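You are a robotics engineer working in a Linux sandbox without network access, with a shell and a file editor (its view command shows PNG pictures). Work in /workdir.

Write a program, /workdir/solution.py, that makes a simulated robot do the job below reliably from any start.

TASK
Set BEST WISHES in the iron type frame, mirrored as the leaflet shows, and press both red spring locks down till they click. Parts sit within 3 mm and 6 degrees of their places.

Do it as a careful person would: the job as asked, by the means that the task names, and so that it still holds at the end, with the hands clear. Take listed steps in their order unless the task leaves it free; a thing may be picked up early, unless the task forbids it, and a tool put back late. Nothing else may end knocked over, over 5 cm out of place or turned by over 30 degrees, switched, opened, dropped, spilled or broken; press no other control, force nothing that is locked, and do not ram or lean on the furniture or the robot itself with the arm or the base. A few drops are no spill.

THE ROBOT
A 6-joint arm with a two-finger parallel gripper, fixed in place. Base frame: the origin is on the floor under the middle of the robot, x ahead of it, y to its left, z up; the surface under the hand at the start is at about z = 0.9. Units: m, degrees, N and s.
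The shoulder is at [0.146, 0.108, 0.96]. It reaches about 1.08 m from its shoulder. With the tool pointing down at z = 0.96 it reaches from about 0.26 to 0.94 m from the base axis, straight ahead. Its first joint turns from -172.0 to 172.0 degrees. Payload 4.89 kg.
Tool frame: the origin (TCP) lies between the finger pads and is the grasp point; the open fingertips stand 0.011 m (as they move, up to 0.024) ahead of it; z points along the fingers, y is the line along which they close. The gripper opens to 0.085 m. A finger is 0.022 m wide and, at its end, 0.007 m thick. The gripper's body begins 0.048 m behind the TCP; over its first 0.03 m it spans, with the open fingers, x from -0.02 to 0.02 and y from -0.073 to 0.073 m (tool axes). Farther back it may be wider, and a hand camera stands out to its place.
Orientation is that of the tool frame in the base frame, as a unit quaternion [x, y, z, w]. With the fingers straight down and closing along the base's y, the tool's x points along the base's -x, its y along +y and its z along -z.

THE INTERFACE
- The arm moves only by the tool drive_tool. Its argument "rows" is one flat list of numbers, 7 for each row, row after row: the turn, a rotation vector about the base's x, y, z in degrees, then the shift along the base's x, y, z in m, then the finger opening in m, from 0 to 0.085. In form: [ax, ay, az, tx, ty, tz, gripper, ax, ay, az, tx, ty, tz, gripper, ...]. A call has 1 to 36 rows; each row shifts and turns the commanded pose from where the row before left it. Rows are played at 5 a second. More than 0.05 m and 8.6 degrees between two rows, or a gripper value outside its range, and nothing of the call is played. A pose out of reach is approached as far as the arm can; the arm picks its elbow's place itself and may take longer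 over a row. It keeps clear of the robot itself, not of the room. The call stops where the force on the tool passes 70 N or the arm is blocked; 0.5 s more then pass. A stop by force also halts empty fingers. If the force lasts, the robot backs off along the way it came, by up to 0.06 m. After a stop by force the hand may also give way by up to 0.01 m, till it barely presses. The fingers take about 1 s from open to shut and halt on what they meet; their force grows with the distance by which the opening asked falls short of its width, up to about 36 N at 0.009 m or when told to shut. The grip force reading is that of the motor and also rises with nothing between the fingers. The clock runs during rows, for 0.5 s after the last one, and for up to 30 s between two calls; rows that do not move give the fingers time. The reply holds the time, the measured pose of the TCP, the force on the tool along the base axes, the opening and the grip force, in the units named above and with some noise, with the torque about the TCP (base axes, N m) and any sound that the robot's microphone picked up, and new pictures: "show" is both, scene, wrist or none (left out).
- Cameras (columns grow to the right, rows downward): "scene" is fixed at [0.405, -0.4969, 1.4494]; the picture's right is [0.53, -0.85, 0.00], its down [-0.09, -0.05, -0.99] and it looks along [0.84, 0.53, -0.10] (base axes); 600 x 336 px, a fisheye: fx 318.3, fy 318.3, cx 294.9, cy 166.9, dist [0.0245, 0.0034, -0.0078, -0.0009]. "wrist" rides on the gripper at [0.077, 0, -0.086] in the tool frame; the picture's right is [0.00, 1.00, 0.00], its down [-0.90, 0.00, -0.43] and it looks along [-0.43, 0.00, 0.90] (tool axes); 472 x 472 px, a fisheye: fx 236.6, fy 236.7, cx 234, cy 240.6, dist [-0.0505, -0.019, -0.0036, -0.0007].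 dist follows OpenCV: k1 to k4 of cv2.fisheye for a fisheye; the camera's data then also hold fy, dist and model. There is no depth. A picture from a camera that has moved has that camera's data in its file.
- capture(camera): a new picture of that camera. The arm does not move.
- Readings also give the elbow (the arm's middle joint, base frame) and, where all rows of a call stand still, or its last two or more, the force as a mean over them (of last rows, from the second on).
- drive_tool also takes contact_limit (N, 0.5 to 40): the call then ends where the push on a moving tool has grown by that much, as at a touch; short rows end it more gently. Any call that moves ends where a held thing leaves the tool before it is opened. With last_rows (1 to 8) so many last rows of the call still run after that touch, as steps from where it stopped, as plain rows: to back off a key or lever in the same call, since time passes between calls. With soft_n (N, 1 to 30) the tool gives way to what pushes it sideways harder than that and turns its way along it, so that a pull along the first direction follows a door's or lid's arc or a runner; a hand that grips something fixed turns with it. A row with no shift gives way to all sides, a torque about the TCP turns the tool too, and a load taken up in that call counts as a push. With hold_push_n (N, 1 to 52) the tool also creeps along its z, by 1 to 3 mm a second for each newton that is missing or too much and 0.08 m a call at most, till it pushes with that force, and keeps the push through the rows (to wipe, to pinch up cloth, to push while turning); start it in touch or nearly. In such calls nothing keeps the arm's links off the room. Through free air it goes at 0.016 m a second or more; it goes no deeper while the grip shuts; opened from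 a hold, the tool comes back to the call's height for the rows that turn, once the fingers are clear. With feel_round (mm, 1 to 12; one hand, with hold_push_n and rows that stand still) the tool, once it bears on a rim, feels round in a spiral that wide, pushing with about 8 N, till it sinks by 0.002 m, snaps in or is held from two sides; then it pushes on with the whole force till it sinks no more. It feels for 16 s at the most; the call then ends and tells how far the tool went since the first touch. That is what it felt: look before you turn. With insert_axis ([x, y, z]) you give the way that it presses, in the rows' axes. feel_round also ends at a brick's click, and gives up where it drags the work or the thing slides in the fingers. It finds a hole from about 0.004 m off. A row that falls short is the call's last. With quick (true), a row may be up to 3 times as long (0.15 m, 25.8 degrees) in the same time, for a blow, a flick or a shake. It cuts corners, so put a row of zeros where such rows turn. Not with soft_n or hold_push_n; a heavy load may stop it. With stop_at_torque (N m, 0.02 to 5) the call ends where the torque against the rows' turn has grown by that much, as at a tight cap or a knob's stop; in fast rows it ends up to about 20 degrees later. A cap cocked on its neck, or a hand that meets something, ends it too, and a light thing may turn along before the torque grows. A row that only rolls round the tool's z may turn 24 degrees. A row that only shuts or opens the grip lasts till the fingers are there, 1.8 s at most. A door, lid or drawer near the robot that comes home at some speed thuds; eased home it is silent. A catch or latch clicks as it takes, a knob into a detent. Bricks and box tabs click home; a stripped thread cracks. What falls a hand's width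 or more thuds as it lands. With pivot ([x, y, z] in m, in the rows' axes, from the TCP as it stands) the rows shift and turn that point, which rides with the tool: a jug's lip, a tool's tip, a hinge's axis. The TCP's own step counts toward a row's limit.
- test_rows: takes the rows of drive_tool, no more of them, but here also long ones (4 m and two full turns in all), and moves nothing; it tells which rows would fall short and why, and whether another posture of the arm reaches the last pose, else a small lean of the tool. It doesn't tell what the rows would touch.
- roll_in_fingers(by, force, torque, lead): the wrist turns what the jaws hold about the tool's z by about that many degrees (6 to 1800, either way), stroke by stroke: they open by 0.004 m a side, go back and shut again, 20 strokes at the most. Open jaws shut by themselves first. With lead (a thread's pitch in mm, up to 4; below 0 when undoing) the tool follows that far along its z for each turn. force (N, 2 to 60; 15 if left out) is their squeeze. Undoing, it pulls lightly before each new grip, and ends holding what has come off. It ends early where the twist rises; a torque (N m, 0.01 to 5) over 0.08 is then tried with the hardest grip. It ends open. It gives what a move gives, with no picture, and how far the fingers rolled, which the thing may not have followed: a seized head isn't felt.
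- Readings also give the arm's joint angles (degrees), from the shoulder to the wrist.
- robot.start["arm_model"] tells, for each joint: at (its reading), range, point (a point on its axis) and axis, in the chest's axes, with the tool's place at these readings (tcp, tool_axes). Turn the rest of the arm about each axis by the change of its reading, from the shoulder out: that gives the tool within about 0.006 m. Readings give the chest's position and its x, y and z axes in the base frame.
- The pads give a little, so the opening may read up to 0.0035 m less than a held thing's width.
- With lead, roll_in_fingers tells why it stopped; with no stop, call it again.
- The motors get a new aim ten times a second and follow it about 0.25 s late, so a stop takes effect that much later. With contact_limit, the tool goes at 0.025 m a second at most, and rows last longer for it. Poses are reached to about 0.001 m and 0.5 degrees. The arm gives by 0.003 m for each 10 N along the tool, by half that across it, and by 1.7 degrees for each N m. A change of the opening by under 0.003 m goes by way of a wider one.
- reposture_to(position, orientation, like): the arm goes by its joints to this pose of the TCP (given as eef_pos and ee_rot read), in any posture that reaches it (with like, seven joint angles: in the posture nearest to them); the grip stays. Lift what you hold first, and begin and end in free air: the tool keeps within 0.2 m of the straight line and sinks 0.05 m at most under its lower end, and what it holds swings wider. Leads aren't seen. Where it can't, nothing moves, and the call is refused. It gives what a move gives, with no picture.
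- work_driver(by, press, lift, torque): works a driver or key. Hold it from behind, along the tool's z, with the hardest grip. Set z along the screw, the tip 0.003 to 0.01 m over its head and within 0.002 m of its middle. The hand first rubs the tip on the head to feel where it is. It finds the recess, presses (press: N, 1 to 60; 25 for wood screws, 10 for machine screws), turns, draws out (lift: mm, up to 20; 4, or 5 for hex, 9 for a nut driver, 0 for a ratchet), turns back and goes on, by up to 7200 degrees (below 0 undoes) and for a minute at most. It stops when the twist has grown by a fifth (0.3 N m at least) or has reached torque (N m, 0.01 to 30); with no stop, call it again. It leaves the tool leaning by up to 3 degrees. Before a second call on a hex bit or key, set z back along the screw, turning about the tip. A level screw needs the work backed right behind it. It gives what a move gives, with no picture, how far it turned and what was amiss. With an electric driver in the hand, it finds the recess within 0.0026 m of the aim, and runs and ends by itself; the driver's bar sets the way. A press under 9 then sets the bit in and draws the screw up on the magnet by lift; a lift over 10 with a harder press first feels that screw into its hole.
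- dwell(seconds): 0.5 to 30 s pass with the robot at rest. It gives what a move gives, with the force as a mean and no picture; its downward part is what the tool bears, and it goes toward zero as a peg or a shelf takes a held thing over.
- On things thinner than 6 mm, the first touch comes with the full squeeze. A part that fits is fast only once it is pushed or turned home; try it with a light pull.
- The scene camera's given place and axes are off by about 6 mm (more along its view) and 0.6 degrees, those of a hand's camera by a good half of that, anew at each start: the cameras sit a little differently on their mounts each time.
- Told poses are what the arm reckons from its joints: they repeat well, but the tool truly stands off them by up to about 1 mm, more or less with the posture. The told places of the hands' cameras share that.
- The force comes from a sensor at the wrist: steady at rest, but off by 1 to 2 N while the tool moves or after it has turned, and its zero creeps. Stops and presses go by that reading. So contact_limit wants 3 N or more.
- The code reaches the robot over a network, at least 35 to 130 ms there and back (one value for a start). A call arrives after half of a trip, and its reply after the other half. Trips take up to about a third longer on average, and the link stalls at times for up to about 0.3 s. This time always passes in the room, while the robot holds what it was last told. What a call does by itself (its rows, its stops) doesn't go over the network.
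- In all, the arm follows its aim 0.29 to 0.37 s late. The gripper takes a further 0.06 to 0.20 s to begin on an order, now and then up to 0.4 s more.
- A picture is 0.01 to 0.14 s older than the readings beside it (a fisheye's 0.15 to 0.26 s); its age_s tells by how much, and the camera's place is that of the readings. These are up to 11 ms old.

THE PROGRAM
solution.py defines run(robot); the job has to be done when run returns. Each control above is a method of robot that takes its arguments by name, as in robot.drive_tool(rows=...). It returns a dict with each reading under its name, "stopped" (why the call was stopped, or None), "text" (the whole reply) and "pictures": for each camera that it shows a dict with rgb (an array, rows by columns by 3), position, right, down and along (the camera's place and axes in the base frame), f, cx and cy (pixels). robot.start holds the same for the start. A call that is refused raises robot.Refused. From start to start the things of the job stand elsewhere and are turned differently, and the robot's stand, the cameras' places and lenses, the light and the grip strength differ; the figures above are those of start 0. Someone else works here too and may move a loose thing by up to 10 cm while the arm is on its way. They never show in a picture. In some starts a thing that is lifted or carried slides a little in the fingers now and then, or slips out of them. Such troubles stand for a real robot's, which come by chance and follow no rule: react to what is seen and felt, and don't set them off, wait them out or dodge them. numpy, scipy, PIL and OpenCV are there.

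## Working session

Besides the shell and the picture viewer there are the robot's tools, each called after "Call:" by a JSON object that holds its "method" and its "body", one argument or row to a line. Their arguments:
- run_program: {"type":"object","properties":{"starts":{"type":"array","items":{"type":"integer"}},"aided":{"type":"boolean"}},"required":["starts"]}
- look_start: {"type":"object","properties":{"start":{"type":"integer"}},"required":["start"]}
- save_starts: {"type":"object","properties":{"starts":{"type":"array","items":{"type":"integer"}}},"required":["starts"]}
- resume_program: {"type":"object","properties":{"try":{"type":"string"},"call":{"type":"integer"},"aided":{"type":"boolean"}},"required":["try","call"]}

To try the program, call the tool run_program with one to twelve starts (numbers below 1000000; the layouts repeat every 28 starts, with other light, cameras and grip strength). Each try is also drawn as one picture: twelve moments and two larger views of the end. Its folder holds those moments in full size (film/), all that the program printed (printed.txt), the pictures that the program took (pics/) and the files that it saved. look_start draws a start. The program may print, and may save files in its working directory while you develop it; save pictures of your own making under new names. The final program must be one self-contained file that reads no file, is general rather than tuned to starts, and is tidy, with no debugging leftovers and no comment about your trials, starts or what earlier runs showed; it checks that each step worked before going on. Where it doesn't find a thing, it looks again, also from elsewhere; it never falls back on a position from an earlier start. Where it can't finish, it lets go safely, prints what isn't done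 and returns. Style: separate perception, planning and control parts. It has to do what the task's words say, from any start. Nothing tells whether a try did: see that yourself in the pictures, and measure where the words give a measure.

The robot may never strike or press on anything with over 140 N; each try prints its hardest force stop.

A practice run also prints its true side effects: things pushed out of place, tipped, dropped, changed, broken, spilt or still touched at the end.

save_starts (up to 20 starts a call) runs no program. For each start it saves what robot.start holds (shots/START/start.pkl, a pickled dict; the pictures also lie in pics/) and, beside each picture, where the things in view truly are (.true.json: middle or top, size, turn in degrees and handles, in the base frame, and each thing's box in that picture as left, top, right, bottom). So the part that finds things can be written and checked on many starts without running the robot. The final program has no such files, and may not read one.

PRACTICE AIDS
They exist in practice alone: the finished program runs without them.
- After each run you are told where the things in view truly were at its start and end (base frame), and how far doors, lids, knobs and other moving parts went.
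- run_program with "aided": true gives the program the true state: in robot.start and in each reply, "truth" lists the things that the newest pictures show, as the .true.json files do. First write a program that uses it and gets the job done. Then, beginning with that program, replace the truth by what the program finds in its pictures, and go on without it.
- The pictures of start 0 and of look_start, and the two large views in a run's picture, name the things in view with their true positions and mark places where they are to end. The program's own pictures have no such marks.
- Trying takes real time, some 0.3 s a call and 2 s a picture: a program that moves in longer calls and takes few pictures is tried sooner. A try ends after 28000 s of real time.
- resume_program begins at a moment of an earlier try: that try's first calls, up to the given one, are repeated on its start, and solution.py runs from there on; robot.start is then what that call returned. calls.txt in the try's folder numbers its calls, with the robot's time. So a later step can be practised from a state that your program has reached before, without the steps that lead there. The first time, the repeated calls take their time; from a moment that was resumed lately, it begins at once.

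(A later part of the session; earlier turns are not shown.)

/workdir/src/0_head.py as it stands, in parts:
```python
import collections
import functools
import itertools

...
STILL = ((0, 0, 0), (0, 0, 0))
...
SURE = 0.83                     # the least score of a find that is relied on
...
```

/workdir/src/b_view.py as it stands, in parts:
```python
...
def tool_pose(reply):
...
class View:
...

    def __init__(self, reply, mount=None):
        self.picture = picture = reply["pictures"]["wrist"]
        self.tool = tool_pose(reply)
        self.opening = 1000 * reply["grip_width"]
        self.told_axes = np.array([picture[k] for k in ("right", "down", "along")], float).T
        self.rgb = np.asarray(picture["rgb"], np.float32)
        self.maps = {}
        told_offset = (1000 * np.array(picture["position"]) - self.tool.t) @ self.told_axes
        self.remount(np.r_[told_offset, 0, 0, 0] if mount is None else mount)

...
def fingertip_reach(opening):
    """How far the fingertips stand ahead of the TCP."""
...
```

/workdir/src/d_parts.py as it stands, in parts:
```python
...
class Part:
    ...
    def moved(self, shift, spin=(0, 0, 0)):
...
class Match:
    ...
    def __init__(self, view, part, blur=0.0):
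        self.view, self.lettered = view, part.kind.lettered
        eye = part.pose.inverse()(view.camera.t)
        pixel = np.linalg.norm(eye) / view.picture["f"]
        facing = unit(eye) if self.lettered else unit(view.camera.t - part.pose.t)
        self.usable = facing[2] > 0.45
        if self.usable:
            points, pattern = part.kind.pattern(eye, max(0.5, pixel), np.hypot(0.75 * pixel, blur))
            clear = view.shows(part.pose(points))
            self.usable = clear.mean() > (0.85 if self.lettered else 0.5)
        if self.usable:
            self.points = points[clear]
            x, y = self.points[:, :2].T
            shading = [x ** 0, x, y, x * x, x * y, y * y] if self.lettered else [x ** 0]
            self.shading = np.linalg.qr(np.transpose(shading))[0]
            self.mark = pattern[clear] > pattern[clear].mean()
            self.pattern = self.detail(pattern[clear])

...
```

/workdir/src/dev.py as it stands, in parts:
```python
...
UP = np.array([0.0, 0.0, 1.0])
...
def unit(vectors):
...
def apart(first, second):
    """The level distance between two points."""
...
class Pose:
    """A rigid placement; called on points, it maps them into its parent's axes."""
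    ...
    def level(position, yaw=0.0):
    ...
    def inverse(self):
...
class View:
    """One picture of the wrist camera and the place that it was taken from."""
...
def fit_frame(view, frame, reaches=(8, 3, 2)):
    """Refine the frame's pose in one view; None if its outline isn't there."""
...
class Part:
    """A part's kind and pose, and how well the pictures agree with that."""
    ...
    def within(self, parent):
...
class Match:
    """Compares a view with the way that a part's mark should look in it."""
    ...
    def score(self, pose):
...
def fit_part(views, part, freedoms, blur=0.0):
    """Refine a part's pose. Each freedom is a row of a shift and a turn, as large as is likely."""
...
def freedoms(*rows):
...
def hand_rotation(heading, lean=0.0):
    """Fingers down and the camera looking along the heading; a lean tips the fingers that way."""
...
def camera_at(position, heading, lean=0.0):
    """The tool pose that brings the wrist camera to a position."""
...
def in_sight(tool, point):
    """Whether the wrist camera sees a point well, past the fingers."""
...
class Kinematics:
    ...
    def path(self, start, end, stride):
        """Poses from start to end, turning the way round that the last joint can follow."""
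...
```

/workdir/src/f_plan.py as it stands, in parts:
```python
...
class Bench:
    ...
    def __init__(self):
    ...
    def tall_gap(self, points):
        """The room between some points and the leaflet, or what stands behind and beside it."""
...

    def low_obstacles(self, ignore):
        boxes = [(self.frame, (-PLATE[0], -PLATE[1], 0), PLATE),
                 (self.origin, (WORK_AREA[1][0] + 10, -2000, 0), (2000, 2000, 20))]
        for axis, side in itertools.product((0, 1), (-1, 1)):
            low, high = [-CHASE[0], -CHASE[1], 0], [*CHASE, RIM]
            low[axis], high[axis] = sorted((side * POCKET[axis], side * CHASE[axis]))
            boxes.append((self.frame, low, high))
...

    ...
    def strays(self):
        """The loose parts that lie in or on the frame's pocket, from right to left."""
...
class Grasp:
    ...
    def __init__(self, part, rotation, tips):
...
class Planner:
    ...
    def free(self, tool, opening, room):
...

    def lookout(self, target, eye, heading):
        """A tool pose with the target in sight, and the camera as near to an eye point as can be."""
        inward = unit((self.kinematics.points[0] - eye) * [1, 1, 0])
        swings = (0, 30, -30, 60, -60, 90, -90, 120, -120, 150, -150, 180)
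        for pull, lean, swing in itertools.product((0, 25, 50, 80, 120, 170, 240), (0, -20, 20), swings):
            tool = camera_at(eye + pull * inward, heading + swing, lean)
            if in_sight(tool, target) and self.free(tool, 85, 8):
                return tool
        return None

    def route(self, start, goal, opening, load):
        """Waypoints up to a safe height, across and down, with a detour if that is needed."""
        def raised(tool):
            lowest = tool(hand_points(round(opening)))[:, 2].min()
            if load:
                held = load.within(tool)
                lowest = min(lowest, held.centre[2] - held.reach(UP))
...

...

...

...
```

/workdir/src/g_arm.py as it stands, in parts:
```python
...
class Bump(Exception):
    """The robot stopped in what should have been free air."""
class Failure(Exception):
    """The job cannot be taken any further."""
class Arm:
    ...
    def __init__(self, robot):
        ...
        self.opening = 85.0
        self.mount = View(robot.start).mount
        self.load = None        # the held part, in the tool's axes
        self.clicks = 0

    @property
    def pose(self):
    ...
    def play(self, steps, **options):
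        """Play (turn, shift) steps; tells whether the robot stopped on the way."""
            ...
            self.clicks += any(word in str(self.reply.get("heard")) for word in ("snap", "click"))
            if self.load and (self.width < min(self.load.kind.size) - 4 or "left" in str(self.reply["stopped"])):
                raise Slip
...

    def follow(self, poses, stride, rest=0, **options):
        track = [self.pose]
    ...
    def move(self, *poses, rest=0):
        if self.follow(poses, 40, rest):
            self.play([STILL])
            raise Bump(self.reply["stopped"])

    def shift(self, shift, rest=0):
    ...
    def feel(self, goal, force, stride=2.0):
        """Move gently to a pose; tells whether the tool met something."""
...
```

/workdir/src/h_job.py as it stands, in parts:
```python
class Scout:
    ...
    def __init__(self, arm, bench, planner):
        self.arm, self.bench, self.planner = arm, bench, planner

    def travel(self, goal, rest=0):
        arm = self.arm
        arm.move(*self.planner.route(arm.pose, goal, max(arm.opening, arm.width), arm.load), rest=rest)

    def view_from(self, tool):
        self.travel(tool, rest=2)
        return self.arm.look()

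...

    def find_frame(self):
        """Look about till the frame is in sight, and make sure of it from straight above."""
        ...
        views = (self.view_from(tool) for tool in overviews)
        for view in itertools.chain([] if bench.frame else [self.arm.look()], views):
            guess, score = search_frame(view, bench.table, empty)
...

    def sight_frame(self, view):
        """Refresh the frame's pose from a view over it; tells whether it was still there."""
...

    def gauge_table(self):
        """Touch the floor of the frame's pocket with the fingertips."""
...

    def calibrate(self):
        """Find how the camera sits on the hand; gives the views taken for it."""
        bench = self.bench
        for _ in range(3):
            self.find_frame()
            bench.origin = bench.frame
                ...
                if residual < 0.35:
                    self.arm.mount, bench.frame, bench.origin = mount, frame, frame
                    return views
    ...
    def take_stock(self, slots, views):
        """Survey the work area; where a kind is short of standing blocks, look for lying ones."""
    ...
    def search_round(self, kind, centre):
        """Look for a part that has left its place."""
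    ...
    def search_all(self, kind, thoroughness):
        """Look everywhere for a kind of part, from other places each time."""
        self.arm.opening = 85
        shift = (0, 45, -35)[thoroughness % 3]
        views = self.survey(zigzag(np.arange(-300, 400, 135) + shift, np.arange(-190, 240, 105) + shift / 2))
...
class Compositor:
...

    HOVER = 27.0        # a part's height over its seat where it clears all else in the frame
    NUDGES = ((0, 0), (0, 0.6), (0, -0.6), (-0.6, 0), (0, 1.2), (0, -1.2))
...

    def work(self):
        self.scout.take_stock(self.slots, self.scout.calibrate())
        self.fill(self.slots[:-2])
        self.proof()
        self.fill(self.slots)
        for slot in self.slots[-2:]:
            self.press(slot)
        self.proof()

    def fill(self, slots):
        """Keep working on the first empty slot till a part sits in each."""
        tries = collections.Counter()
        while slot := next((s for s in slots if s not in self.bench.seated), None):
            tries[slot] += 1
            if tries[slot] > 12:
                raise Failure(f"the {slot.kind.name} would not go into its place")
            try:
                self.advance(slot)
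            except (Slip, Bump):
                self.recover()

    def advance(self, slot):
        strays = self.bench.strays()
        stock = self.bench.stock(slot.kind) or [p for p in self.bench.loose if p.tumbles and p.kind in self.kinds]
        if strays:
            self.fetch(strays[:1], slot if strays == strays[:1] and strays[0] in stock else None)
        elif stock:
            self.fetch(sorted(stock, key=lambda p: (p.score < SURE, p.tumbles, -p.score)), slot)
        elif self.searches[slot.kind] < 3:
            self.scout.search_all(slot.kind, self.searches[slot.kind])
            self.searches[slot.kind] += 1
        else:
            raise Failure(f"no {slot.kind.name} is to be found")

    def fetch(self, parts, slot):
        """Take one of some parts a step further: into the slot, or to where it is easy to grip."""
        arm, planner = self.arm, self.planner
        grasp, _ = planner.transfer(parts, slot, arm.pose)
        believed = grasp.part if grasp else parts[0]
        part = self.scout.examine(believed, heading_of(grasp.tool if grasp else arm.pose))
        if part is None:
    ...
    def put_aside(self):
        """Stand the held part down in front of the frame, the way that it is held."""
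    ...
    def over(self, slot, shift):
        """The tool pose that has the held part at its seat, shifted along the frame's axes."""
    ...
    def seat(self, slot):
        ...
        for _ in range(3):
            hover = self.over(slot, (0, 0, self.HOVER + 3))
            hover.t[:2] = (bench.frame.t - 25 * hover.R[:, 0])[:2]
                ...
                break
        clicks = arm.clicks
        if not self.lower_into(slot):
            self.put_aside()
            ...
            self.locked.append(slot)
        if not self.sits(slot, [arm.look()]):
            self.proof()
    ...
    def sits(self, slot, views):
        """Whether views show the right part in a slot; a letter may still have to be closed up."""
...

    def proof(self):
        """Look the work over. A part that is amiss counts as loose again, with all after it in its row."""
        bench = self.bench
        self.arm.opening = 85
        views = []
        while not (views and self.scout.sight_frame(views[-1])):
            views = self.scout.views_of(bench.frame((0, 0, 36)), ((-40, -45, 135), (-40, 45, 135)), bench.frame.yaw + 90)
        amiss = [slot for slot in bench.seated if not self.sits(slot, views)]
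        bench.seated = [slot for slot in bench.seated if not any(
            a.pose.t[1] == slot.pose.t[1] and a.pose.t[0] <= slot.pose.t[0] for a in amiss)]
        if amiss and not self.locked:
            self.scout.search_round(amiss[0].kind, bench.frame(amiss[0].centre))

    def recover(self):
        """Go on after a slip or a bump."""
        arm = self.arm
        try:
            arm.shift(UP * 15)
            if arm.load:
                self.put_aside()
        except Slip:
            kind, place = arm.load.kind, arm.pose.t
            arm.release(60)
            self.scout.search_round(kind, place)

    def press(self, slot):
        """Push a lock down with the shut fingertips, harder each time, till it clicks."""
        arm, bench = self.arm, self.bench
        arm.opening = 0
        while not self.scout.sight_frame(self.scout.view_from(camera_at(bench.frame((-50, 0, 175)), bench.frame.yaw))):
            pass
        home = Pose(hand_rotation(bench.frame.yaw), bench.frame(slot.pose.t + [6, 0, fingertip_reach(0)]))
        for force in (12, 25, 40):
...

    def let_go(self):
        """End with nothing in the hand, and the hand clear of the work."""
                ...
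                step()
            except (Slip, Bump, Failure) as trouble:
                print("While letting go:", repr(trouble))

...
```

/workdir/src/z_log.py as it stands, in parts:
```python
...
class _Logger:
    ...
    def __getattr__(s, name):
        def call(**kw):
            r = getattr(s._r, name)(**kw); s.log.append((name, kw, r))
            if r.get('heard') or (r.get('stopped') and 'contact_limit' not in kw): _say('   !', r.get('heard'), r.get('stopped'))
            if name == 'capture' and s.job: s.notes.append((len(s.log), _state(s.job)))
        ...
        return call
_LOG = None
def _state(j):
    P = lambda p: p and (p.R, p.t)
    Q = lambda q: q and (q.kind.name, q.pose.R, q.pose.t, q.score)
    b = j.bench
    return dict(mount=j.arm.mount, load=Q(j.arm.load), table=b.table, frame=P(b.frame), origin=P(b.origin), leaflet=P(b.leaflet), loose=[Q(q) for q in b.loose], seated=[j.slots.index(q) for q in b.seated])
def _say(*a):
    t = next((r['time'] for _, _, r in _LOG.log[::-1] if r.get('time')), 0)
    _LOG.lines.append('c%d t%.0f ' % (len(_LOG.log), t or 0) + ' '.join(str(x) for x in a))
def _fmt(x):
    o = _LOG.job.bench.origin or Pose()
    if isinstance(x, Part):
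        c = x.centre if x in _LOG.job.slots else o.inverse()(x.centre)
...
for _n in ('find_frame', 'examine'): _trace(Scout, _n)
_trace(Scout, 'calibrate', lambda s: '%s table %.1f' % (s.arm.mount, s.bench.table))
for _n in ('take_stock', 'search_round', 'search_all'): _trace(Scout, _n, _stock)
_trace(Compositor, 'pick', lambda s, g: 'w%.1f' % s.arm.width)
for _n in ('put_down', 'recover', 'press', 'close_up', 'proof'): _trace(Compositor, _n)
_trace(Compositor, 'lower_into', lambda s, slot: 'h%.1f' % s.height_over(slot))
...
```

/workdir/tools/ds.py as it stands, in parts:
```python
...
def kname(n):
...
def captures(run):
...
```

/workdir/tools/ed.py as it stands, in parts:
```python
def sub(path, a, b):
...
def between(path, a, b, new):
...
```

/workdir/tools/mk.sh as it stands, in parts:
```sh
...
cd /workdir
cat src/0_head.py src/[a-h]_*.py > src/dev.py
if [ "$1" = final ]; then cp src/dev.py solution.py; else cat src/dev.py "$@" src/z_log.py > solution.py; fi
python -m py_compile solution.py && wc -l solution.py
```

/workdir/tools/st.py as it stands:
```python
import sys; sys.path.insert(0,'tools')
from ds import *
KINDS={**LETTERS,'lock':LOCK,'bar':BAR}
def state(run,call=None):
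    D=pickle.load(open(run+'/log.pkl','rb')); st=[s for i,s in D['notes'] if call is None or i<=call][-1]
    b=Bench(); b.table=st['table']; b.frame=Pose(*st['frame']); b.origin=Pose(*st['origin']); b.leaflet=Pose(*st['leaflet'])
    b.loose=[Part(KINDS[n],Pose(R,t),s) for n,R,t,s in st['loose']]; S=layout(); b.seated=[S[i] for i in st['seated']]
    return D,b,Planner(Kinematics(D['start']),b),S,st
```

View /workdir/v/a.png

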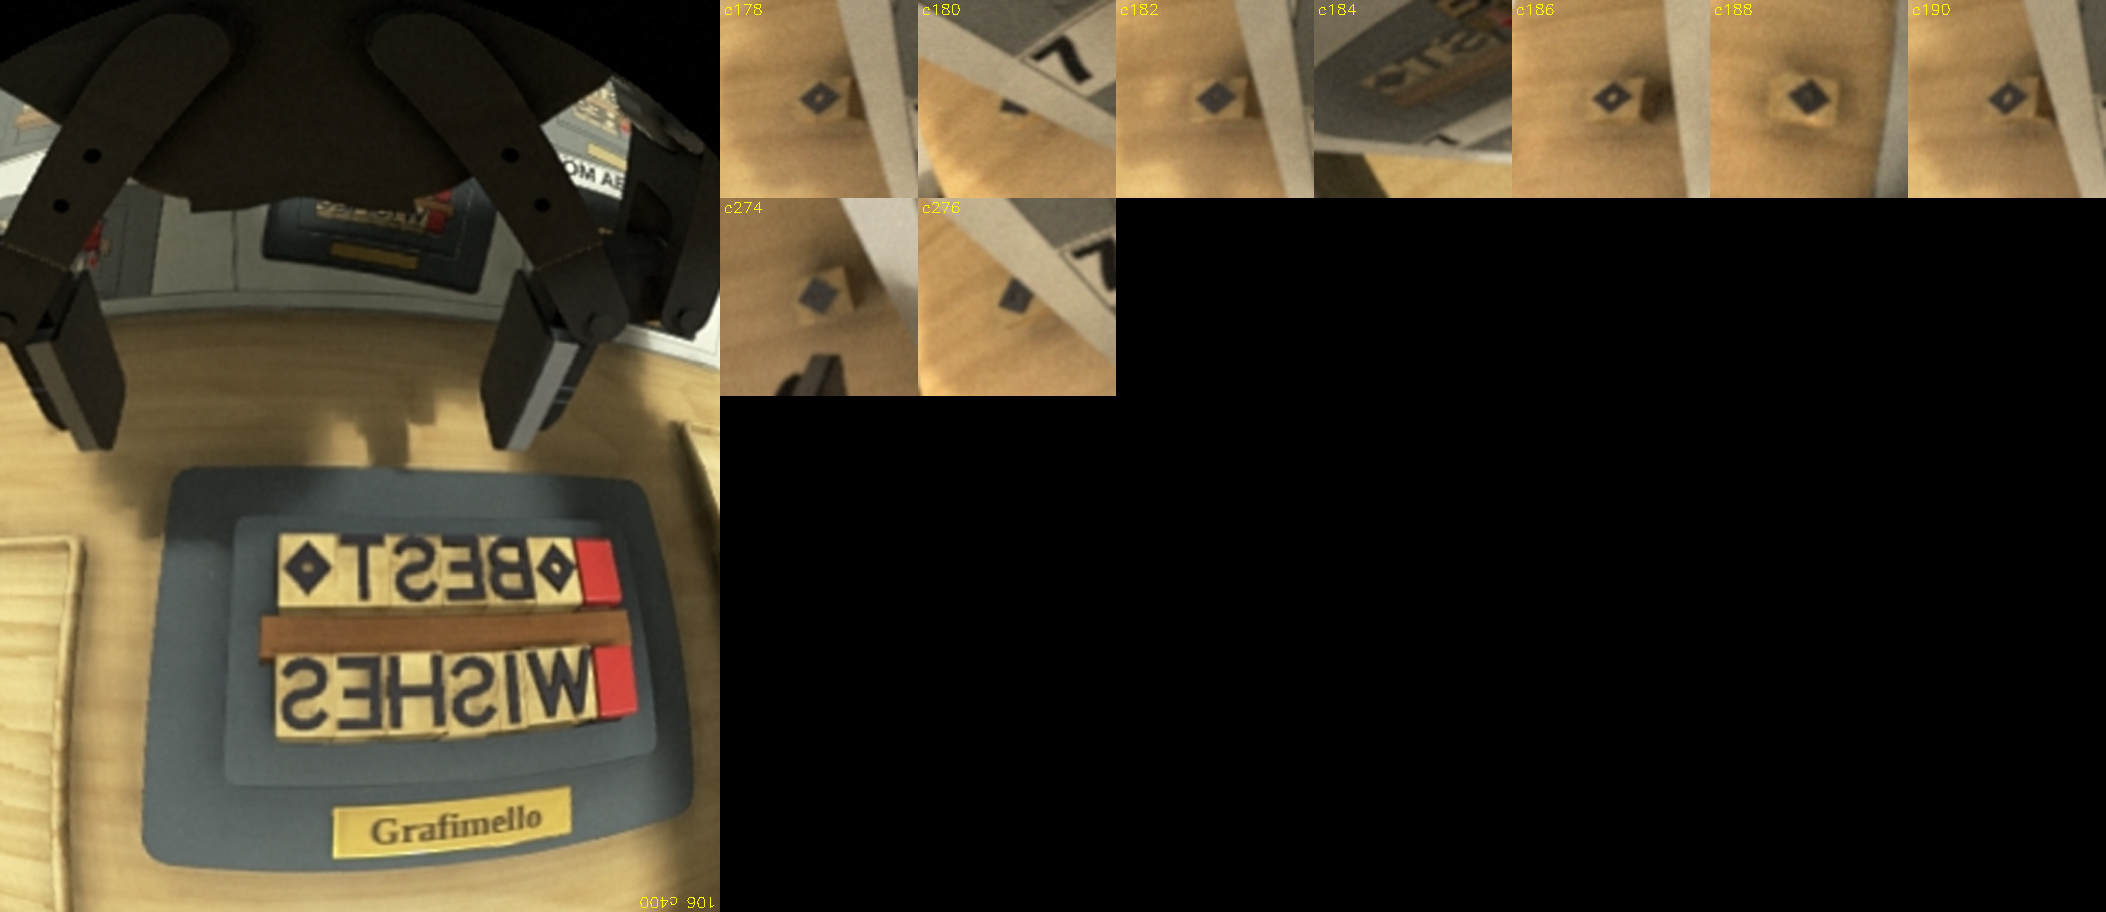

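```bash
cd /workdir; cat > tools/inhand.py <<'E'
import sys; sys.path.insert(0,'tools')
from st import *
np.set_printoptions(precision=1)
for run in sys.argv[1:]:
    D,C=captures(run); N=dict(D['notes']); out=[]
    for r in C:
        st=N[r['call']]
        if not st['load']: continue
        n,R,t,s=st['load']; v=View(r,st['mount']); p=Part(KINDS[n],Pose(R,t),s).within(v.tool)
        x,y,z=v.tool.R.T; fr=freedoms((*3*x,0,0,0),(*y,0,0,0),(0,0,0,*z*3))
        m=Match(v,p); q=fit_part([v],fit_part([v],p,fr,blur=1),fr); d=(q.centre-p.centre)@v.tool.R
        tr=[t for t in r.get('truth',[]) if kname(t['name'])==n and np.linalg.norm(1000*np.array(t['centre'])-p.centre)<25]
        td=((1000*np.array(tr[0]['centre'])-p.centre)@v.tool.R,tr[0]['tilt']) if tr else None
        out.append('c%d %s %.2f>%.2f dx%.1f dy%.1f'%(r['call'],n,m.score(p.pose) if m.usable else -1,q.score,d[0],d[1])+(' T%s %s'%td if td else ''))
    print(run); print('\n'.join(out))
E
OMP_NUM_THREADS=1 python tools/inhand.py runs/016_start1 runs/016_start5 runs/015_start4
```

```text
runs/016_start1
c70 bar 0.89>0.89 dx-0.3 dy0.1 T[-0.0  0.8  0.5] 0
c87 * 0.80>0.81 dx-0.2 dy0.2 T[ 0.9 -0.7  0.2] 1
c150 T 0.86>0.89 dx0.2 dy0.4 T[0.2 0.7 0.8] 1
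c168 S 0.85>0.86 dx0.1 dy0.1 T[-0.3 -0.7  1.2] 1
c186 E 0.91>0.92 dx0.1 dy0.0 T[ 0.2 -0.8  1.0] 0
c205 B 0.88>0.90 dx-0.2 dy0.2 T[0.6 1.1 0.4] 1
c223 * 0.64>0.65 dx-0.2 dy-0.3 T[-0.1  0.6 -0.2] 0
c243 S 0.85>0.86 dx-0.2 dy0.1 T[0.4 0.3 0.2] 1
c263 E 0.86>0.89 dx0.4 dy0.1 T[0.0 0.6 0.1] 1
c286 H 0.90>0.93 dx-0.3 dy0.1 T[-0.3 -0.7  0.6] 0
c304 S 0.83>0.84 dx-0.2 dy0.1 T[ 0.1 -0.4  0.2] 0
c322 I 0.46>0.65 dx-0.7 dy0.1 T[ 0.2 -0.9  1.0] 1
c340 W 0.22>0.64 dx1.9 dy-0.9 T[0.9 0.9 0.8] 0
c362 lock 0.70>0.73 dx0.7 dy-0.2 T[0.4 0.8 0.9] 0
c379 lock 0.67>0.69 dx0.5 dy0.0 T[0.5 0.7 0.4] 0
runs/016_start5
c74 bar 0.85>0.86 dx-0.5 dy-0.2 T[-0.7 -0.2  0.3] 1
c91 * 0.74>0.75 dx0.3 dy0.1 T[ 0.9 -0.3 -0.2] 1
c111 T 0.79>0.85 dx0.4 dy-0.3 T[-0.2  0.3  0.6] 1
c129 S 0.50>0.85 dx1.7 dy-0.3 T[ 0.5 -0.4  2.8] 0
c147 E 0.89>0.91 dx0.1 dy-0.2 T[-0.2  0.1 -0.2] 0
c165 B 0.78>0.86 dx0.5 dy-0.3 T[0.9 0.0 1.5] 1
c299 * 0.43>0.49 dx0.9 dy0.3 T[ 0.5  0.5 -0.3] 0
c321 S 0.85>0.86 dx-0.1 dy-0.1 T[ 0.5  0.3 -0.3] 0
c339 E 0.87>0.89 dx-0.2 dy-0.2 T[-0.2  0.3  0.1] 1
c358 H 0.91>0.93 dx-0.2 dy-0.1 T[ 0.5 -0.1  0.0] 1
c376 S 0.86>0.88 dx0.0 dy-0.1 T[1.0 0.4 0.8] 1
c394 I 0.00>0.01 dx-0.1 dy0.0 T[-0.4 -0.1 -0.2] 0
c413 W 0.55>0.64 dx1.0 dy-0.8 T[-0.1 -0.0 -0.1] 0
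c435 lock 0.75>0.76 dx-0.0 dy-1.4 T[-0.2  0.3  0.5] 1
c452 lock 0.66>0.68 dx0.1 dy-2.2 T[-0.2  0.1  0.8] 0
runs/015_start4
c74 bar 0.91>0.92 dx-0.1 dy-0.1 T[0.1 0.0 0.3] 0
c93 * 0.72>0.73 dx0.3 dy0.1 T[-0.1  0.3  0.2] 0
c111 T 0.86>0.87 dx0.0 dy-0.0 T[-0.6  0.1 -0.2] 0
c131 S 0.85>0.89 dx-0.5 dy0.0 T[ 1.1 -0.1 -0.7] 0
c152 E 0.87>0.89 dx0.2 dy-0.0 T[0.1 0.4 0.0] 1
c170 B 0.80>0.93 dx-0.8 dy-0.0 T[ 0.8  0.0 -0.1] 0
c191 * 0.87>0.94 dx-0.5 dy-0.0 T[ 0.5 -0.0 -0.3] 0
c209 S 0.85>0.87 dx-0.3 dy0.1 T[-0.8  0.4 -0.1] 0
c227 E 0.90>0.90 dx0.0 dy-0.0 T[-0.3 -0.2  0.1] 0
```

```bash
cd /workdir; cat > /tmp/e4.py <<'E'
import sys; sys.path.insert(0,'tools')
from ed import *
sub('b_view.py','''    def __init__(self, reply, mount=None):
''','''    def __init__(self, reply, mount=None, screened=lambda eye, point: False):
        self.screened = screened
''')
sub('d_parts.py','self.usable = facing[2] > 0.45\n','self.usable = facing[2] > 0.45 and not view.screened(view.camera.t, part.pose.t)\n')
sub('f_plan.py','''    def low_obstacles(''','''    def screens(self, eye, point):
        """Whether something tall hides a point, or what is close round it, from an eye."""
        return self.tall_gap(np.linspace(point, eye, 24)) < min(10, self.tall_gap(point[None]) - 1)

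    def low_obstacles(''')
between('f_plan.py','''        inward = unit((self.kinematics''','    def route','''        inward = unit((self.kinematics.points[0] - eye) * [1, 1, 0])
        aside = unit((target - self.bench.leaflet((0, 120, 0))) * [1, 1, 0])
        swings = (0, 30, -30, 60, -60, 90, -90, 120, -120, 150, -150, 180)
        for pull in (0, 25, 50, 80, 120, 170, 240):
            eyes = [eye + pull * inward + dodge * aside for dodge in range(0, 200, 20)]
            clear = next((e for e in eyes if not self.bench.screens(e, target)), eyes[0])
            for lean, swing in itertools.product((0, -20, 20, -40), swings):
                tool = camera_at(clear, heading + swing, lean)
                if in_sight(tool, target) and self.free(tool, 85, 8):
                    return tool
        return None

''')
sub('g_arm.py','''        self.mount = View(robot.start).mount
        self.load = None        # the held part, in the tool's axes
''','''        self.load = None        # the held part, in the tool's axes
        self.lost = None        # a part that has slipped out, where it was last held
''')
between('g_arm.py','''            if self.load and (self.width''','    def follow','''            stop = self.reply["stopped"]
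            if self.load and (self.width < min(self.load.kind.size) - 4 or "left the tool" in str(stop)):
                self.lost, self.load = self.load.within(self.pose), None
                raise Slip
            if stop:
                return True
        return False

''')
sub('g_arm.py','''            self.play([STILL])
            raise Bump(self.reply["stopped"])''','''            why = self.reply["stopped"]
            self.play([((0, 0, 0), UP * 10)])
            raise Bump(why)''')
between('g_arm.py','    def look',None,'''    def capture(self):
        return {**self.reply, **self.robot.capture(camera="wrist")}
''')
sub('h_job.py','''        self.arm, self.bench, self.planner = arm, bench, planner

''','''        self.arm, self.bench, self.planner = arm, bench, planner
        self.mount = View(arm.reply).mount

    def look(self):
        return View(self.arm.capture(), self.mount, self.bench.screens)

''')
sub('h_job.py','return self.arm.look()','return self.look()')
sub('h_job.py','[self.arm.look()]','[self.look()]')
sub('h_job.py','self.arm.mount, bench.frame','self.mount, bench.frame')
sub('h_job.py','[arm.look()]','[self.scout.look()]')
sub('h_job.py','HOVER = 27.0','HOVER = 30.0')
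sub('h_job.py','self.HOVER + 3','self.HOVER')
between('h_job.py','    def work(self)','    def fetch','''    def work(self):
        self.scout.take_stock(self.slots, self.scout.calibrate())
        self.fill(self.slots[:-2])
        self.fill(self.slots)
        for slot in self.slots[-2:]:
            self.press(slot)
        self.proof()

    def fill(self, slots):
        """Keep working on the first empty slot till a part is seen to sit in each."""
        tries = collections.Counter()
        while True:
            slot = next((s for s in slots if s not in self.bench.seated), None)
            tries[slot] += 1
            if tries[slot] > 20:
                raise Failure("a part would not go into its place")
            with contextlib.suppress(Slip, Bump):
                if slot:
                    self.advance(slot)
                elif self.proof():
                    return

    def advance(self, slot):
        """Take the next step towards filling a slot; what has gone wrong is seen to first."""
        arm, bench = self.arm, self.bench
        stock = bench.stock(slot.kind) or [p for p in bench.loose if p.tumbles and p.kind in self.kinds]
        if arm.load:
            self.put_aside()
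        elif arm.lost:
            lost, arm.lost = arm.lost, None
            arm.shift(UP * 25)
            self.scout.search_round(lost.kind, lost.centre)
        elif strays := bench.strays():
            self.fetch(strays[:1], slot if len(strays) == 1 and strays[0] in stock else None)
        elif stock:
            self.fetch(sorted(stock, key=lambda p: (p.score < SURE, p.tumbles, -p.score)), slot)
        elif self.searches[slot.kind] < 3:
            self.searches[slot.kind] += 1
            self.scout.search_all(slot.kind, self.searches[slot.kind])
        else:
            raise Failure(f"no {slot.kind.name} is to be found")

''')
sub('h_job.py','shift = (0, 45, -35)[thoroughness % 3]','shift = (-35, 0, 45)[thoroughness % 3]')
between('h_job.py','''        for _ in range(3):
            hover =''','''        clicks = arm.clicks
        if not self.lower''','''        hold = self.over(slot, (0, 0, self.HOVER))
        offset = bench.frame.inverse() * Pose(hold.R, np.r_[(bench.frame.t - 25 * hold.R[:, 0])[:2], hold.t[2]])
        self.scout.view_frame(offset)
''')
between('h_job.py','    def sight_frame','    def gauge_table','''    def view_frame(self, tool):
        """A view from a tool pose given in the frame's axes; the frame's pose is refreshed from it."""
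        bench = self.bench
        for _ in range(3):
            view = self.view_from(bench.frame * tool)
            frame = fit_frame(view, bench.frame)
            if frame and apart(frame.t, bench.frame.t) < 4:
                bench.frame = Pose.level((*frame.t[:2], bench.table), frame.yaw)
                break
            self.find_frame()
        return view

''')
between('h_job.py','    def proof(self)','    def let_go','''    def proof(self):
        """Look the work over. A part that is amiss counts as loose again, with all after it in its row."""
        bench = self.bench
        self.arm.opening = 85
        views = [self.scout.view_frame(camera_at(np.array([x, -40, 170]), 90)) for x in (45, -45)]
        wedged = self.slots[:1] if len(bench.seated) > 1 else []
        amiss = [slot for slot in bench.seated if slot not in wedged and not self.sits(slot, views)]
        bench.seated = [slot for slot in bench.seated if not any(
            a.pose.t[1] == slot.pose.t[1] and a.pose.t[0] <= slot.pose.t[0] for a in amiss)]
        if amiss and self.locked:
            raise Failure("a part is amiss, and the frame is locked")
        if amiss:
            self.scout.search_round(amiss[0].kind, bench.frame(amiss[0].centre))
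        return not amiss

    def press(self, slot):
        """Push a lock down with the shut fingertips, harder each time, till it clicks."""
        arm, bench = self.arm, self.bench
        arm.opening = 0
        for force in (12, 25, 40):
            if slot in self.locked:
                return
            self.scout.view_frame(camera_at(np.array([-50, 0, 175]), 0))
            home = Pose(hand_rotation(bench.frame.yaw), bench.frame(slot.pose.t + [6, 0, fingertip_reach(0)]))
            self.scout.travel(home.moved(UP * 14), rest=1)
            clicks = arm.clicks
            arm.feel(home.moved(-UP * force / 2), force, stride=1.5)
            arm.move(home.moved(UP * 14))
            if arm.clicks > clicks:
                self.locked.append(slot)

''')
sub('h_job.py','except (Slip, Bump, Failure) as trouble:\n                print("While','except (Slip, Bump, Failure, arm.robot.Refused) as trouble:\n                print("While')
sub('0_head.py','import collections\n','import collections\nimport contextlib\n')
sub('z_log.py','mount=j.arm.mount','mount=j.scout.mount')
sub('z_log.py','(s.arm.mount,','(s.mount,')
sub('z_log.py',"'put_down', 'recover', 'press'","'put_down', 'put_aside', 'press'")
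sub('z_log.py','''            r = getattr(s._r, name)(**kw); s.log''','''            cut = _inject(s, name, kw)
            r = getattr(s._r, name)(**kw)
            if cut: r['stopped'] = 'INJECTED: the held thing left the tool'
            s.log''')
sub('z_log.py','_LOG = None\n','''_LOG = None
_PLAN = globals().get('_PLAN', {}); _RNG = np.random.default_rng(int(_time.time())); _DONE = collections.Counter()
def _inject(s, name, kw):
    load = s.job and s.job.arm.load
    if name != 'drive_tool' or not load or len(kw['rows']) < 7 * 6 or 'contact_limit' in kw: return False
    p, most, lo, hi = _PLAN.get(load.kind.name, _PLAN.get('any', (0, 0, 0, 0)))
    if _DONE[load.kind.name] >= most or _RNG.random() > p: return False
    _DONE[load.kind.name] += 1
    rows = np.reshape(kw['rows'], (-1, 7)); k = int(np.clip(_RNG.uniform(lo, hi) * len(rows), 1, len(rows) - 1))
    rows = np.vstack([rows[:k + 1], np.zeros((4, 7))]); rows[k:k + 2, 6] = (s.job.arm.width + 14) / 1000; rows[k + 2:, 6] = 0
    kw['rows'] = rows.ravel().tolist(); return True
''')
sub('z_log.py',"(r.get('stopped') and 'contact_limit' not in kw)","(r.get('stopped') and ('contact_limit' not in kw or 'left' in r['stopped']))")
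sub('z_log.py',"r.get('heard'), r.get('stopped'))","r.get('heard'), str(r.get('stopped'))[:50], _fmt(tool_pose(r)))")
E
python /tmp/e4.py; tools/mk.sh; cat > tools/tr.sh <<'E'
#!/bin/bash
# tr.sh run... : the unusual lines of traces
for r in "$@"; do echo "== $r"; python - "$r" <<'P'
import sys,re
for l in open(sys.argv[1]+'/trace.txt'):
    w=l.split()
    if w[2] in('find_frame','calibrate') and int(w[0][1:])<25: continue
    if w[2]=='sits' and '-> True' in l and float(l.split('True')[1].split()[0])>.8: continue
    if w[2]=='pack' and abs(float(l.split('None [')[-1].split()[0]) if 'None [' in l else 9)<1.5: continue
    if w[2]=='lower_into' and '-> True' in l and float(w[-1][1:] if w[-1][0]=='h' else 9)<3.5: continue
    if w[2]=='pick' and '-> True' in l and ' l0 ' in l and '~' not in l: continue
    if w[2]=='examine' and 'None' not in l and '~' not in l and 'RAISED' not in l and float(l.split(']')[-1].split()[0])>.86: continue
    if w[2] in('press',) or w[2]=='proof' and 'True' in l: continue
    print(re.sub(r' +',' ',l.rstrip()).replace('[ ','[')[:170])
P
done
E
chmod +x tools/tr.sh
```

```text
1683 solution.py
```

Call:
{"method": "run_program", "body": {
  "starts": [5,6,12,15],
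  "aided": true
}}

```text
start 5: the program ran to its end; ended at 648 s after 386 calls; force stops 0; side effects: none; picture: runs/017_start5/film.png
truly, at the start (base frame, m): spacing bar middle [0.605, -0.128, 0.907], turned -131.0 degrees; letter t block middle [0.492, -0.14, 0.912], turned 140.0 degrees; letter s block middle [0.804, 0.073, 0.912], turned -163.0 degrees; letter e block middle [0.595, -0.05, 0.912], turned 86.0 degrees; letter b block middle [0.634, -0.015, 0.912], turned 107.0 degrees; diamond block middle [0.424, -0.358, 0.912], turned 61.0 degrees; letter s block middle [0.83, -0.218, 0.912], turned 30.0 degrees; letter e block middle [0.4, -0.208, 0.912], turned 108.0 degrees; letter h block middle [0.751, 0.013, 0.916], turned -125.0 degrees; letter s block middle [0.574, -0.4, 0.916], turned 156.0 degrees; letter i block middle [0.434, -0.246, 0.912], turned 40.0 degrees; letter w block middle [0.69, -0.08, 0.912], turned -47.0 degrees; spring lock middle [0.386, -0.258, 0.91], turned -168.0 degrees; spring lock middle [0.542, -0.116, 0.91], turned 31.0 degrees
truly, at the end (base frame, m): spacing bar middle [0.683, -0.216, 0.92], turned 45.0 degrees; diamond block middle [0.675, -0.248, 0.925], turned 45.0 degrees; letter t block middle [0.715, -0.208, 0.925], turned -135.0 degrees; letter s block middle [0.705, -0.218, 0.925], turned 45.0 degrees; letter e block middle [0.692, -0.182, 0.925], turned -135.0 degrees; letter b block middle [0.685, -0.237, 0.925], turned -135.0 degrees; diamond block middle [0.726, -0.197, 0.925], turned -135.0 degrees; letter s block middle [0.702, -0.173, 0.925], turned -135.0 degrees; letter e block middle [0.695, -0.227, 0.925], turned -135.0 degrees; letter h block middle [0.682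, -0.192, 0.925], turned 45.0 degrees; letter s block middle [0.672, -0.203, 0.925], turned -135.0 degrees; letter i block middle [0.663, -0.21, 0.925], turned -135.0 degrees; letter w block middle [0.653, -0.221, 0.925], turned -135.0 degrees; spring lock middle [0.663, -0.259, 0.924], turned 45.0 degrees; spring lock middle [0.639, -0.235, 0.924], turned 45.0 degrees; iron type frame middle [0.682, -0.216, 0.911], turned -135.0 degrees
The type is set and both locks have clicked.

start 6: the program ran to its end; ended at 560 s after 372 calls; force stops 0; side effects: none; picture: runs/017_start6/film.png
truly, at the start (base frame, m): spacing bar middle [0.54, -0.237, 0.907], turned -27.0 degrees; diamond block middle [0.828, -0.314, 0.912], turned -14.0 degrees; letter t block middle [0.53, -0.451, 0.916], turned -58.0 degrees; letter s block middle [0.835, -0.173, 0.916], turned 26.0 degrees; letter e block middle [0.451, -0.269, 0.912], turned 1.0 degrees; letter b block middle [0.759, -0.384, 0.912], turned -91.0 degrees; diamond block middle [0.709, -0.417, 0.912], turned 123.0 degrees; letter s block middle [1.012, -0.28, 0.912], turned 49.0 degrees; letter e block middle [0.397, -0.283, 0.912], turned -48.0 degrees; letter h block middle [0.652, -0.114, 0.912], turned 42.0 degrees; letter s block middle [0.409, -0.481, 0.912], turned -151.0 degrees; letter i block middle [0.606, -0.375, 0.912], turned -5.0 degrees; letter w block middle [0.641, -0.165, 0.912], turned 151.0 degrees; spring lock middle [0.739, 0.024, 0.91], turned 84.0 degrees; spring lock middle [0.594, -0.216, 0.91], turned -4.0 degrees; letter o block middle [0.506, -0.428, 0.916], turned -141.0 degrees
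truly, at the end (base frame, m): spacing bar middle [0.683, -0.286, 0.92], turned 45.0 degrees; diamond block middle [0.675, -0.318, 0.925], turned 45.0 degrees; letter t block middle [0.715, -0.278, 0.925], turned -135.0 degrees; letter s block middle [0.702, -0.243, 0.925], turned 45.0 degrees; letter e block middle [0.693, -0.253, 0.925], turned -135.0 degrees; letter b block middle [0.685, -0.308, 0.925], turned -135.0 degrees; diamond block middle [0.726, -0.267, 0.925], turned -135.0 degrees; letter s block middle [0.671, -0.273, 0.925], turned -135.0 degrees; letter e block middle [0.695, -0.298, 0.925], turned -135.0 degrees; letter h block middle [0.682, -0.263, 0.925], turned -135.0 degrees; letter s block middle [0.705, -0.288, 0.925], turned 45.0 degrees; letter i block middle [0.664, -0.281, 0.925], turned 45.0 degrees; letter w block middle [0.653, -0.292, 0.925], turned -135.0 degrees; spring lock middle [0.639, -0.305, 0.924], turned 45.0 degrees; spring lock middle [0.663, -0.329, 0.924], turned 45.0 degrees; iron type frame middle [0.683, -0.286, 0.911], turned -135.0 degrees
truly, parts that move: left stock cupboard door turns from 0 (shut) to 108 (open) degrees: 0 at the start, 0 to 0 on the way, 0 at the end
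The type is set and both locks have clicked.

start 12: the program ran to its end; ended at 1127 s after 626 calls; force stops 0; side effects: none; picture: runs/017_start12/film.png
truly, at the start (base frame, m): spacing bar middle [0.58, -0.09, 0.907], turned 142.0 degrees; diamond block middle [0.974, 0.015, 0.912], turned -66.0 degrees; letter t block middle [0.577, -0.418, 0.912], turned 8.0 degrees; letter s block middle [0.6, -0.053, 0.912], turned 116.0 degrees; letter e block middle [0.634, -0.338, 0.916], turned -100.0 degrees; letter b block middle [0.946, 0.046, 0.912], turned 70.0 degrees; diamond block middle [0.655, -0.433, 0.912], turned 76.0 degrees; letter s block middle [0.824, -0.263, 0.912], turned -89.0 degrees; letter e block middle [0.484, -0.146, 0.912], turned -90.0 degrees; letter h block middle [0.673, -0.042, 0.912], turned -146.0 degrees; letter s block middle [0.793, -0.283, 0.912], turned -132.0 degrees; letter i block middle [0.565, -0.332, 0.912], turned -146.0 degrees; letter w block middle [0.85, -0.049, 0.916], turned -54.0 degrees; spring lock middle [0.77, 0.145, 0.91], turned 96.0 degrees; spring lock middle [0.649, -0.099, 0.91], turned -127.0 degrees
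truly, at the end (base frame, m): spacing bar middle [0.754, -0.145, 0.92], turned -135.0 degrees; diamond block middle [0.745, -0.177, 0.925], turned 45.0 degrees; letter t block middle [0.785, -0.136, 0.925], turned -135.0 degrees; letter s block middle [0.742, -0.132, 0.925], turned -135.0 degrees; letter e block middle [0.763, -0.111, 0.925], turned -135.0 degrees; letter b block middle [0.756, -0.166, 0.925], turned -135.0 degrees; diamond block middle [0.796, -0.126, 0.925], turned -135.0 degrees; letter s block middle [0.776, -0.147, 0.925], turned 45.0 degrees; letter e block middle [0.766, -0.156, 0.925], turned -135.0 degrees; letter h block middle [0.753, -0.122, 0.925], turned 45.0 degrees; letter s block middle [0.772, -0.101, 0.925], turned 45.0 degrees; letter i block middle [0.735, -0.14, 0.925], turned 45.0 degrees; letter w block middle [0.724, -0.15, 0.925], turned -134.0 degrees; spring lock middle [0.71, -0.164, 0.924], turned 45.0 degrees; spring lock middle [0.734, -0.188, 0.924], turned -135.0 degrees; iron type frame middle [0.753, -0.145, 0.911], turned -135.0 degrees
The type is set and both locks have clicked.

start 15: the program ran to its end; ended at 612 s after 376 calls; force stops 0; side effects: none; picture: runs/017_start15/film.png
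truly, at the start (base frame, m): spacing bar middle [0.443, -0.173, 0.907], turned -107.0 degrees; diamond block middle [0.587, -0.085, 0.912], turned 136.0 degrees; letter t block middle [0.483, -0.237, 0.916], turned -57.0 degrees; letter s block middle [0.886, -0.113, 0.916], turned -24.0 degrees; letter e block middle [0.64, -0.37, 0.916], turned 79.0 degrees; letter b block middle [0.859, 0.098, 0.912], turned -66.0 degrees; diamond block middle [0.424, -0.312, 0.912], turned 61.0 degrees; letter s block middle [0.936, -0.127, 0.916], turned -69.0 degrees; letter e block middle [0.501, -0.426, 0.912], turned -76.0 degrees; letter h block middle [0.859, -0.035, 0.916], turned -157.0 degrees; letter s block middle [0.611, -0.121, 0.912], turned -111.0 degrees; letter i block middle [0.745, -0.275, 0.912], turned 138.0 degrees; letter w block middle [0.595, -0.167, 0.912], turned 114.0 degrees; spring lock middle [0.707, -0.025, 0.91], turned -84.0 degrees; spring lock middle [0.698, 0.023, 0.91], turned -86.0 degrees; letter o block middle [0.528, -0.302, 0.916], turned -141.0 degrees
truly, at the end (base frame, m): spacing bar middle [0.718, -0.18, 0.92], turned 45.0 degrees; diamond block middle [0.71, -0.212, 0.925], turned 45.0 degrees; letter t block middle [0.75, -0.172, 0.925], turned -135.0 degrees; letter s block middle [0.737, -0.137, 0.925], turned 45.0 degrees; letter e block middle [0.728, -0.146, 0.925], turned -135.0 degrees; letter b block middle [0.721, -0.202, 0.925], turned -135.0 degrees; diamond block middle [0.761, -0.161, 0.925], turned -135.0 degrees; letter s block middle [0.707, -0.167, 0.925], turned 45.0 degrees; letter e block middle [0.731, -0.191, 0.925], turned -135.0 degrees; letter h block middle [0.717, -0.157, 0.925], turned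 45.0 degrees; letter s block middle [0.74, -0.182, 0.925], turned 45.0 degrees; letter i block middle [0.699, -0.175, 0.925], turned 45.0 degrees; letter w block middle [0.688, -0.185, 0.925], turned -135.0 degrees; spring lock middle [0.699, -0.223, 0.924], turned -135.0 degrees; spring lock middle [0.675, -0.199, 0.924], turned -135.0 degrees; iron type frame middle [0.718, -0.18, 0.911], turned -135.0 degrees
The type is set and both locks have clicked.
```

```bash
cd /workdir; tools/tr.sh runs/017_start5 runs/017_start6 runs/017_start12 runs/017_start15
```

```text
== runs/017_start5
c64 t109 take_stock . . -> None | **BEEHILOSSSTWbll cpu43
c192 t345 pick G(*[-256.7 226.5 11.5] 0.87 h-114 l-42 w25) -> True w25.2
c197 t354 put_down [70. -136.9 30.1] -> None
c306 t530 pack I[9.9 -16.9 24.5] 0.00 -> None [-1.8 0.3 2.6]
c374 t631 ! snap stopped in row 14: the force on the tool changed b [49. 16. 57.6]
c379 t638 ! snap stopped in row 13: the force on the tool changed b [49.7 -17.5 57.6]
== runs/017_start6
c58 t80 take_stock . . -> None | **BEEHILOSSSTWbll cpu46
c72 t130 lower_into bar[0. 0. 20.5] 0.00 -> True h3.7
c257 t396 pick G(S[-236. 229.5 11.5] 0.95 h-86 l-30 w14) -> True w14.1
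c262 t405 put_down [0. -198.9 33.3] -> None
c316 t487 pack W[25. -16.9 24.5] 0.00 -> None [-1.5 -0. 2. ]
c337 t515 ! snap stopped in row 7: the force on the tool changed by [49.5 17.6 54.5]
c338 t516 lower_into lock[43.2 16.9 23.5] 0.00 -> True h4.5
c359 t544 ! snap stopped in row 2: the force on the tool changed by [49. -16.6 51.8]
== runs/017_start12
c62 t95 take_stock . . -> None | **BEEHILOSSSTWbll cpu48
c126 t224 ! None stopped in row 9: the held thing left the tool; th [38.1 -144.4 82.6]
c135 t233 search_round S . -> None S[33.4 133.8 11.5] 0.93 S[69.4 126.1 11.5] 0.91 | *BEEHILOSSWll cpu8
c182 t308 pick G(B[-271.1 1.6 11.5] 0.94 h25 l-15 w21) -> True w20.9
c187 t317 put_down [34.1 -190.9 35.5] -> None
c215 t382 pick G(*[-268.8 44.2 11.5] 0.96 h-21 l-15 w15) -> True w15.1
c220 t391 put_down [39.7 -190. 35.7] -> None
c358 t616 search_all S . -> None | ILOWll cpu113
c420 t742 search_all S . -> None S~[74. -177.6 10.5] 0.23 | ILOSWll cpu99
c432 t799 examine S~[74. -177.6 10.5] 0.23 15.0 -> S~[75.3 -178.7 10.5] 0.94
c436 t808 pick G(S~[75.3 -178.7 10.5] 0.94 h-33 l-50 w14) -> True w14.0
c437 t811 ! None stopped in row 15: the held thing left the tool; t [11.1 -190.4 69.5]
c437 t811 put_down [-14.8 -190. 27. ] RAISED Slip()
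c446 t820 search_round S . -> None S~~[72.6 -200.7 11.5] 0.27 L[-45.5 -25.8 11.5] 0.81 | ILLOSWll cpu10
c458 t852 examine S~~[72.6 -200.7 11.5] 0.27 -150.0 -> S~~[73.3 -200. 11.5] 0.22
c462 t860 pick G(S~~[73.3 -200. 11.5] 0.22 h-15 l0 w14) -> True w14.0
c467 t867 put_down [0. -190. 36.5] -> None
c479 t889 examine S~~[-0.6 -190. 10.9] 0.22 -134.9 -> S~~[-1.3 -190.7 10.9] 0.22
c483 t899 pick G(S~~[-1.3 -190.7 10.9] 0.22 h-3 l-50 w14) -> True w14.0
c488 t908 put_down [-13.8 -190. 26.9] -> None
c500 t931 examine S~[0.3 -190. 10.7] 0.22 -134.9 -> S~[-1.8 -188.6 10.7] 0.86
c504 t940 pick G(S~[-1.8 -188.6 10.7] 0.86 h-0 l-50 w14) -> True w14.0
c509 t950 put_down [-14.8 -190. 27. ] -> None
c614 t1111 ! snap stopped in row 14: the force on the tool changed b [49.4 16.9 57.8]
c619 t1118 ! snap None [49. -16.4 57.8]
== runs/017_start15
c62 t105 take_stock . . -> None | **BEEHILOSSSTWbll cpu39
c77 t160 lower_into bar[0. 0. 20.5] 0.00 -> True h3.6
c258 t424 pick G(S[-191.6 117.3 15.5] 0.95 h-113 l-15 w21) -> True w20.7
c263 t433 put_down [-3.3 -123.3 35.5] -> None
c364 t594 ! snap stopped in row 14: the force on the tool changed b [49.4 16.7 57.8]
c369 t602 ! snap stopped in row 14: the force on the tool changed b [49.4 -17.1 57.8]
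```

```bash
cd /workdir; python tools/crops.py 017_start12:127-135:74,-178,21 017_start12:421-432:74,-178,21 017_start12:438-456:73,-200,23 ; python - <<'E'
import sys; sys.path.insert(0,'tools')
from st import *
D,C=captures('runs/017_start12'); N=dict(D['notes']); last=None
for r in C:
    if not N[r['call']]['origin'] or r['call']<110: continue
    O=Pose(*N[r['call']]['origin']).inverse()
    for t in r.get('truth',[]):
        p=O(1000*np.array(t['centre']))
        if kname(t['name'])=='S' and p[1]<-100 and (last is None or abs(p-last).max()>3): print(r['call'],p,t['yaw'],t['tilt']); last=p
E
python tools/calls.py runs/017_start12 121:127 433:438
```

```text
117 [  42.94 -173.58   12.00] 116.0 0
129 [  74.75 -178.57   10.00] 100.0 90
440 [  72.59 -200.49   12.00] 118.0 180
469 [  -1.64 -191.19   12.00] 136.0 180
121 capture
122 3 cl None [  41.3 -179.4   56.0] h-108.4 F [ 3.5 -0.4  1.5] w32.0  
123 5 cl 6 [  41.6 -178.1   39.5] h-108.4 F [-0.1 -0.1  0.0] w32.0  
124 1 cl None [  41.6 -178.1   39.6] h-108.4 F [ 0.1 -0.2 -0.1] w20.9  
125 1 cl None [  41.4 -178.3   64.6] h-108.4 F [ 0.1  0.1 -0.2] w20.9  
126 35 cl None [  38.1 -144.6   82.6] h-156.4 F [-1.3  0.5 -0.5] w0.0 stopped in row 9: the held thing left the tool; the commande 
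127 1 cl None [  38.2 -144.9  106.8] h-156.3 F [-1.9  0.2 -1.4] w0.0  

433 12 cl None [  95.3 -192.1   41.4] h-32.8 F [-1.9 -1.1  6.1] w25.2  
434 5 cl 6 [  88.1 -186.9   25.4] h-32.5 F [-0.4  0.1 -0.3] w25.2  
435 1 cl None [  88.2 -186.9   25.6] h-32.5 F [-0.1  0.2 -0.3] w14.0  
436 1 cl None [  97.4 -193.0   50.5] h-32.5 F [-0.1  0.0 -1.0] w14.0  
437 19 cl None [  11.2 -190.3   69.5] h-7.6 F [ 1.8  2.0 -8.2] w0.0 stopped in row 15: the held thing left the tool; the command 
438 1 cl None [  12.1 -189.9   95.3] h-7.6 F [ 2.3  1.8 -7.8] w0.0  
```

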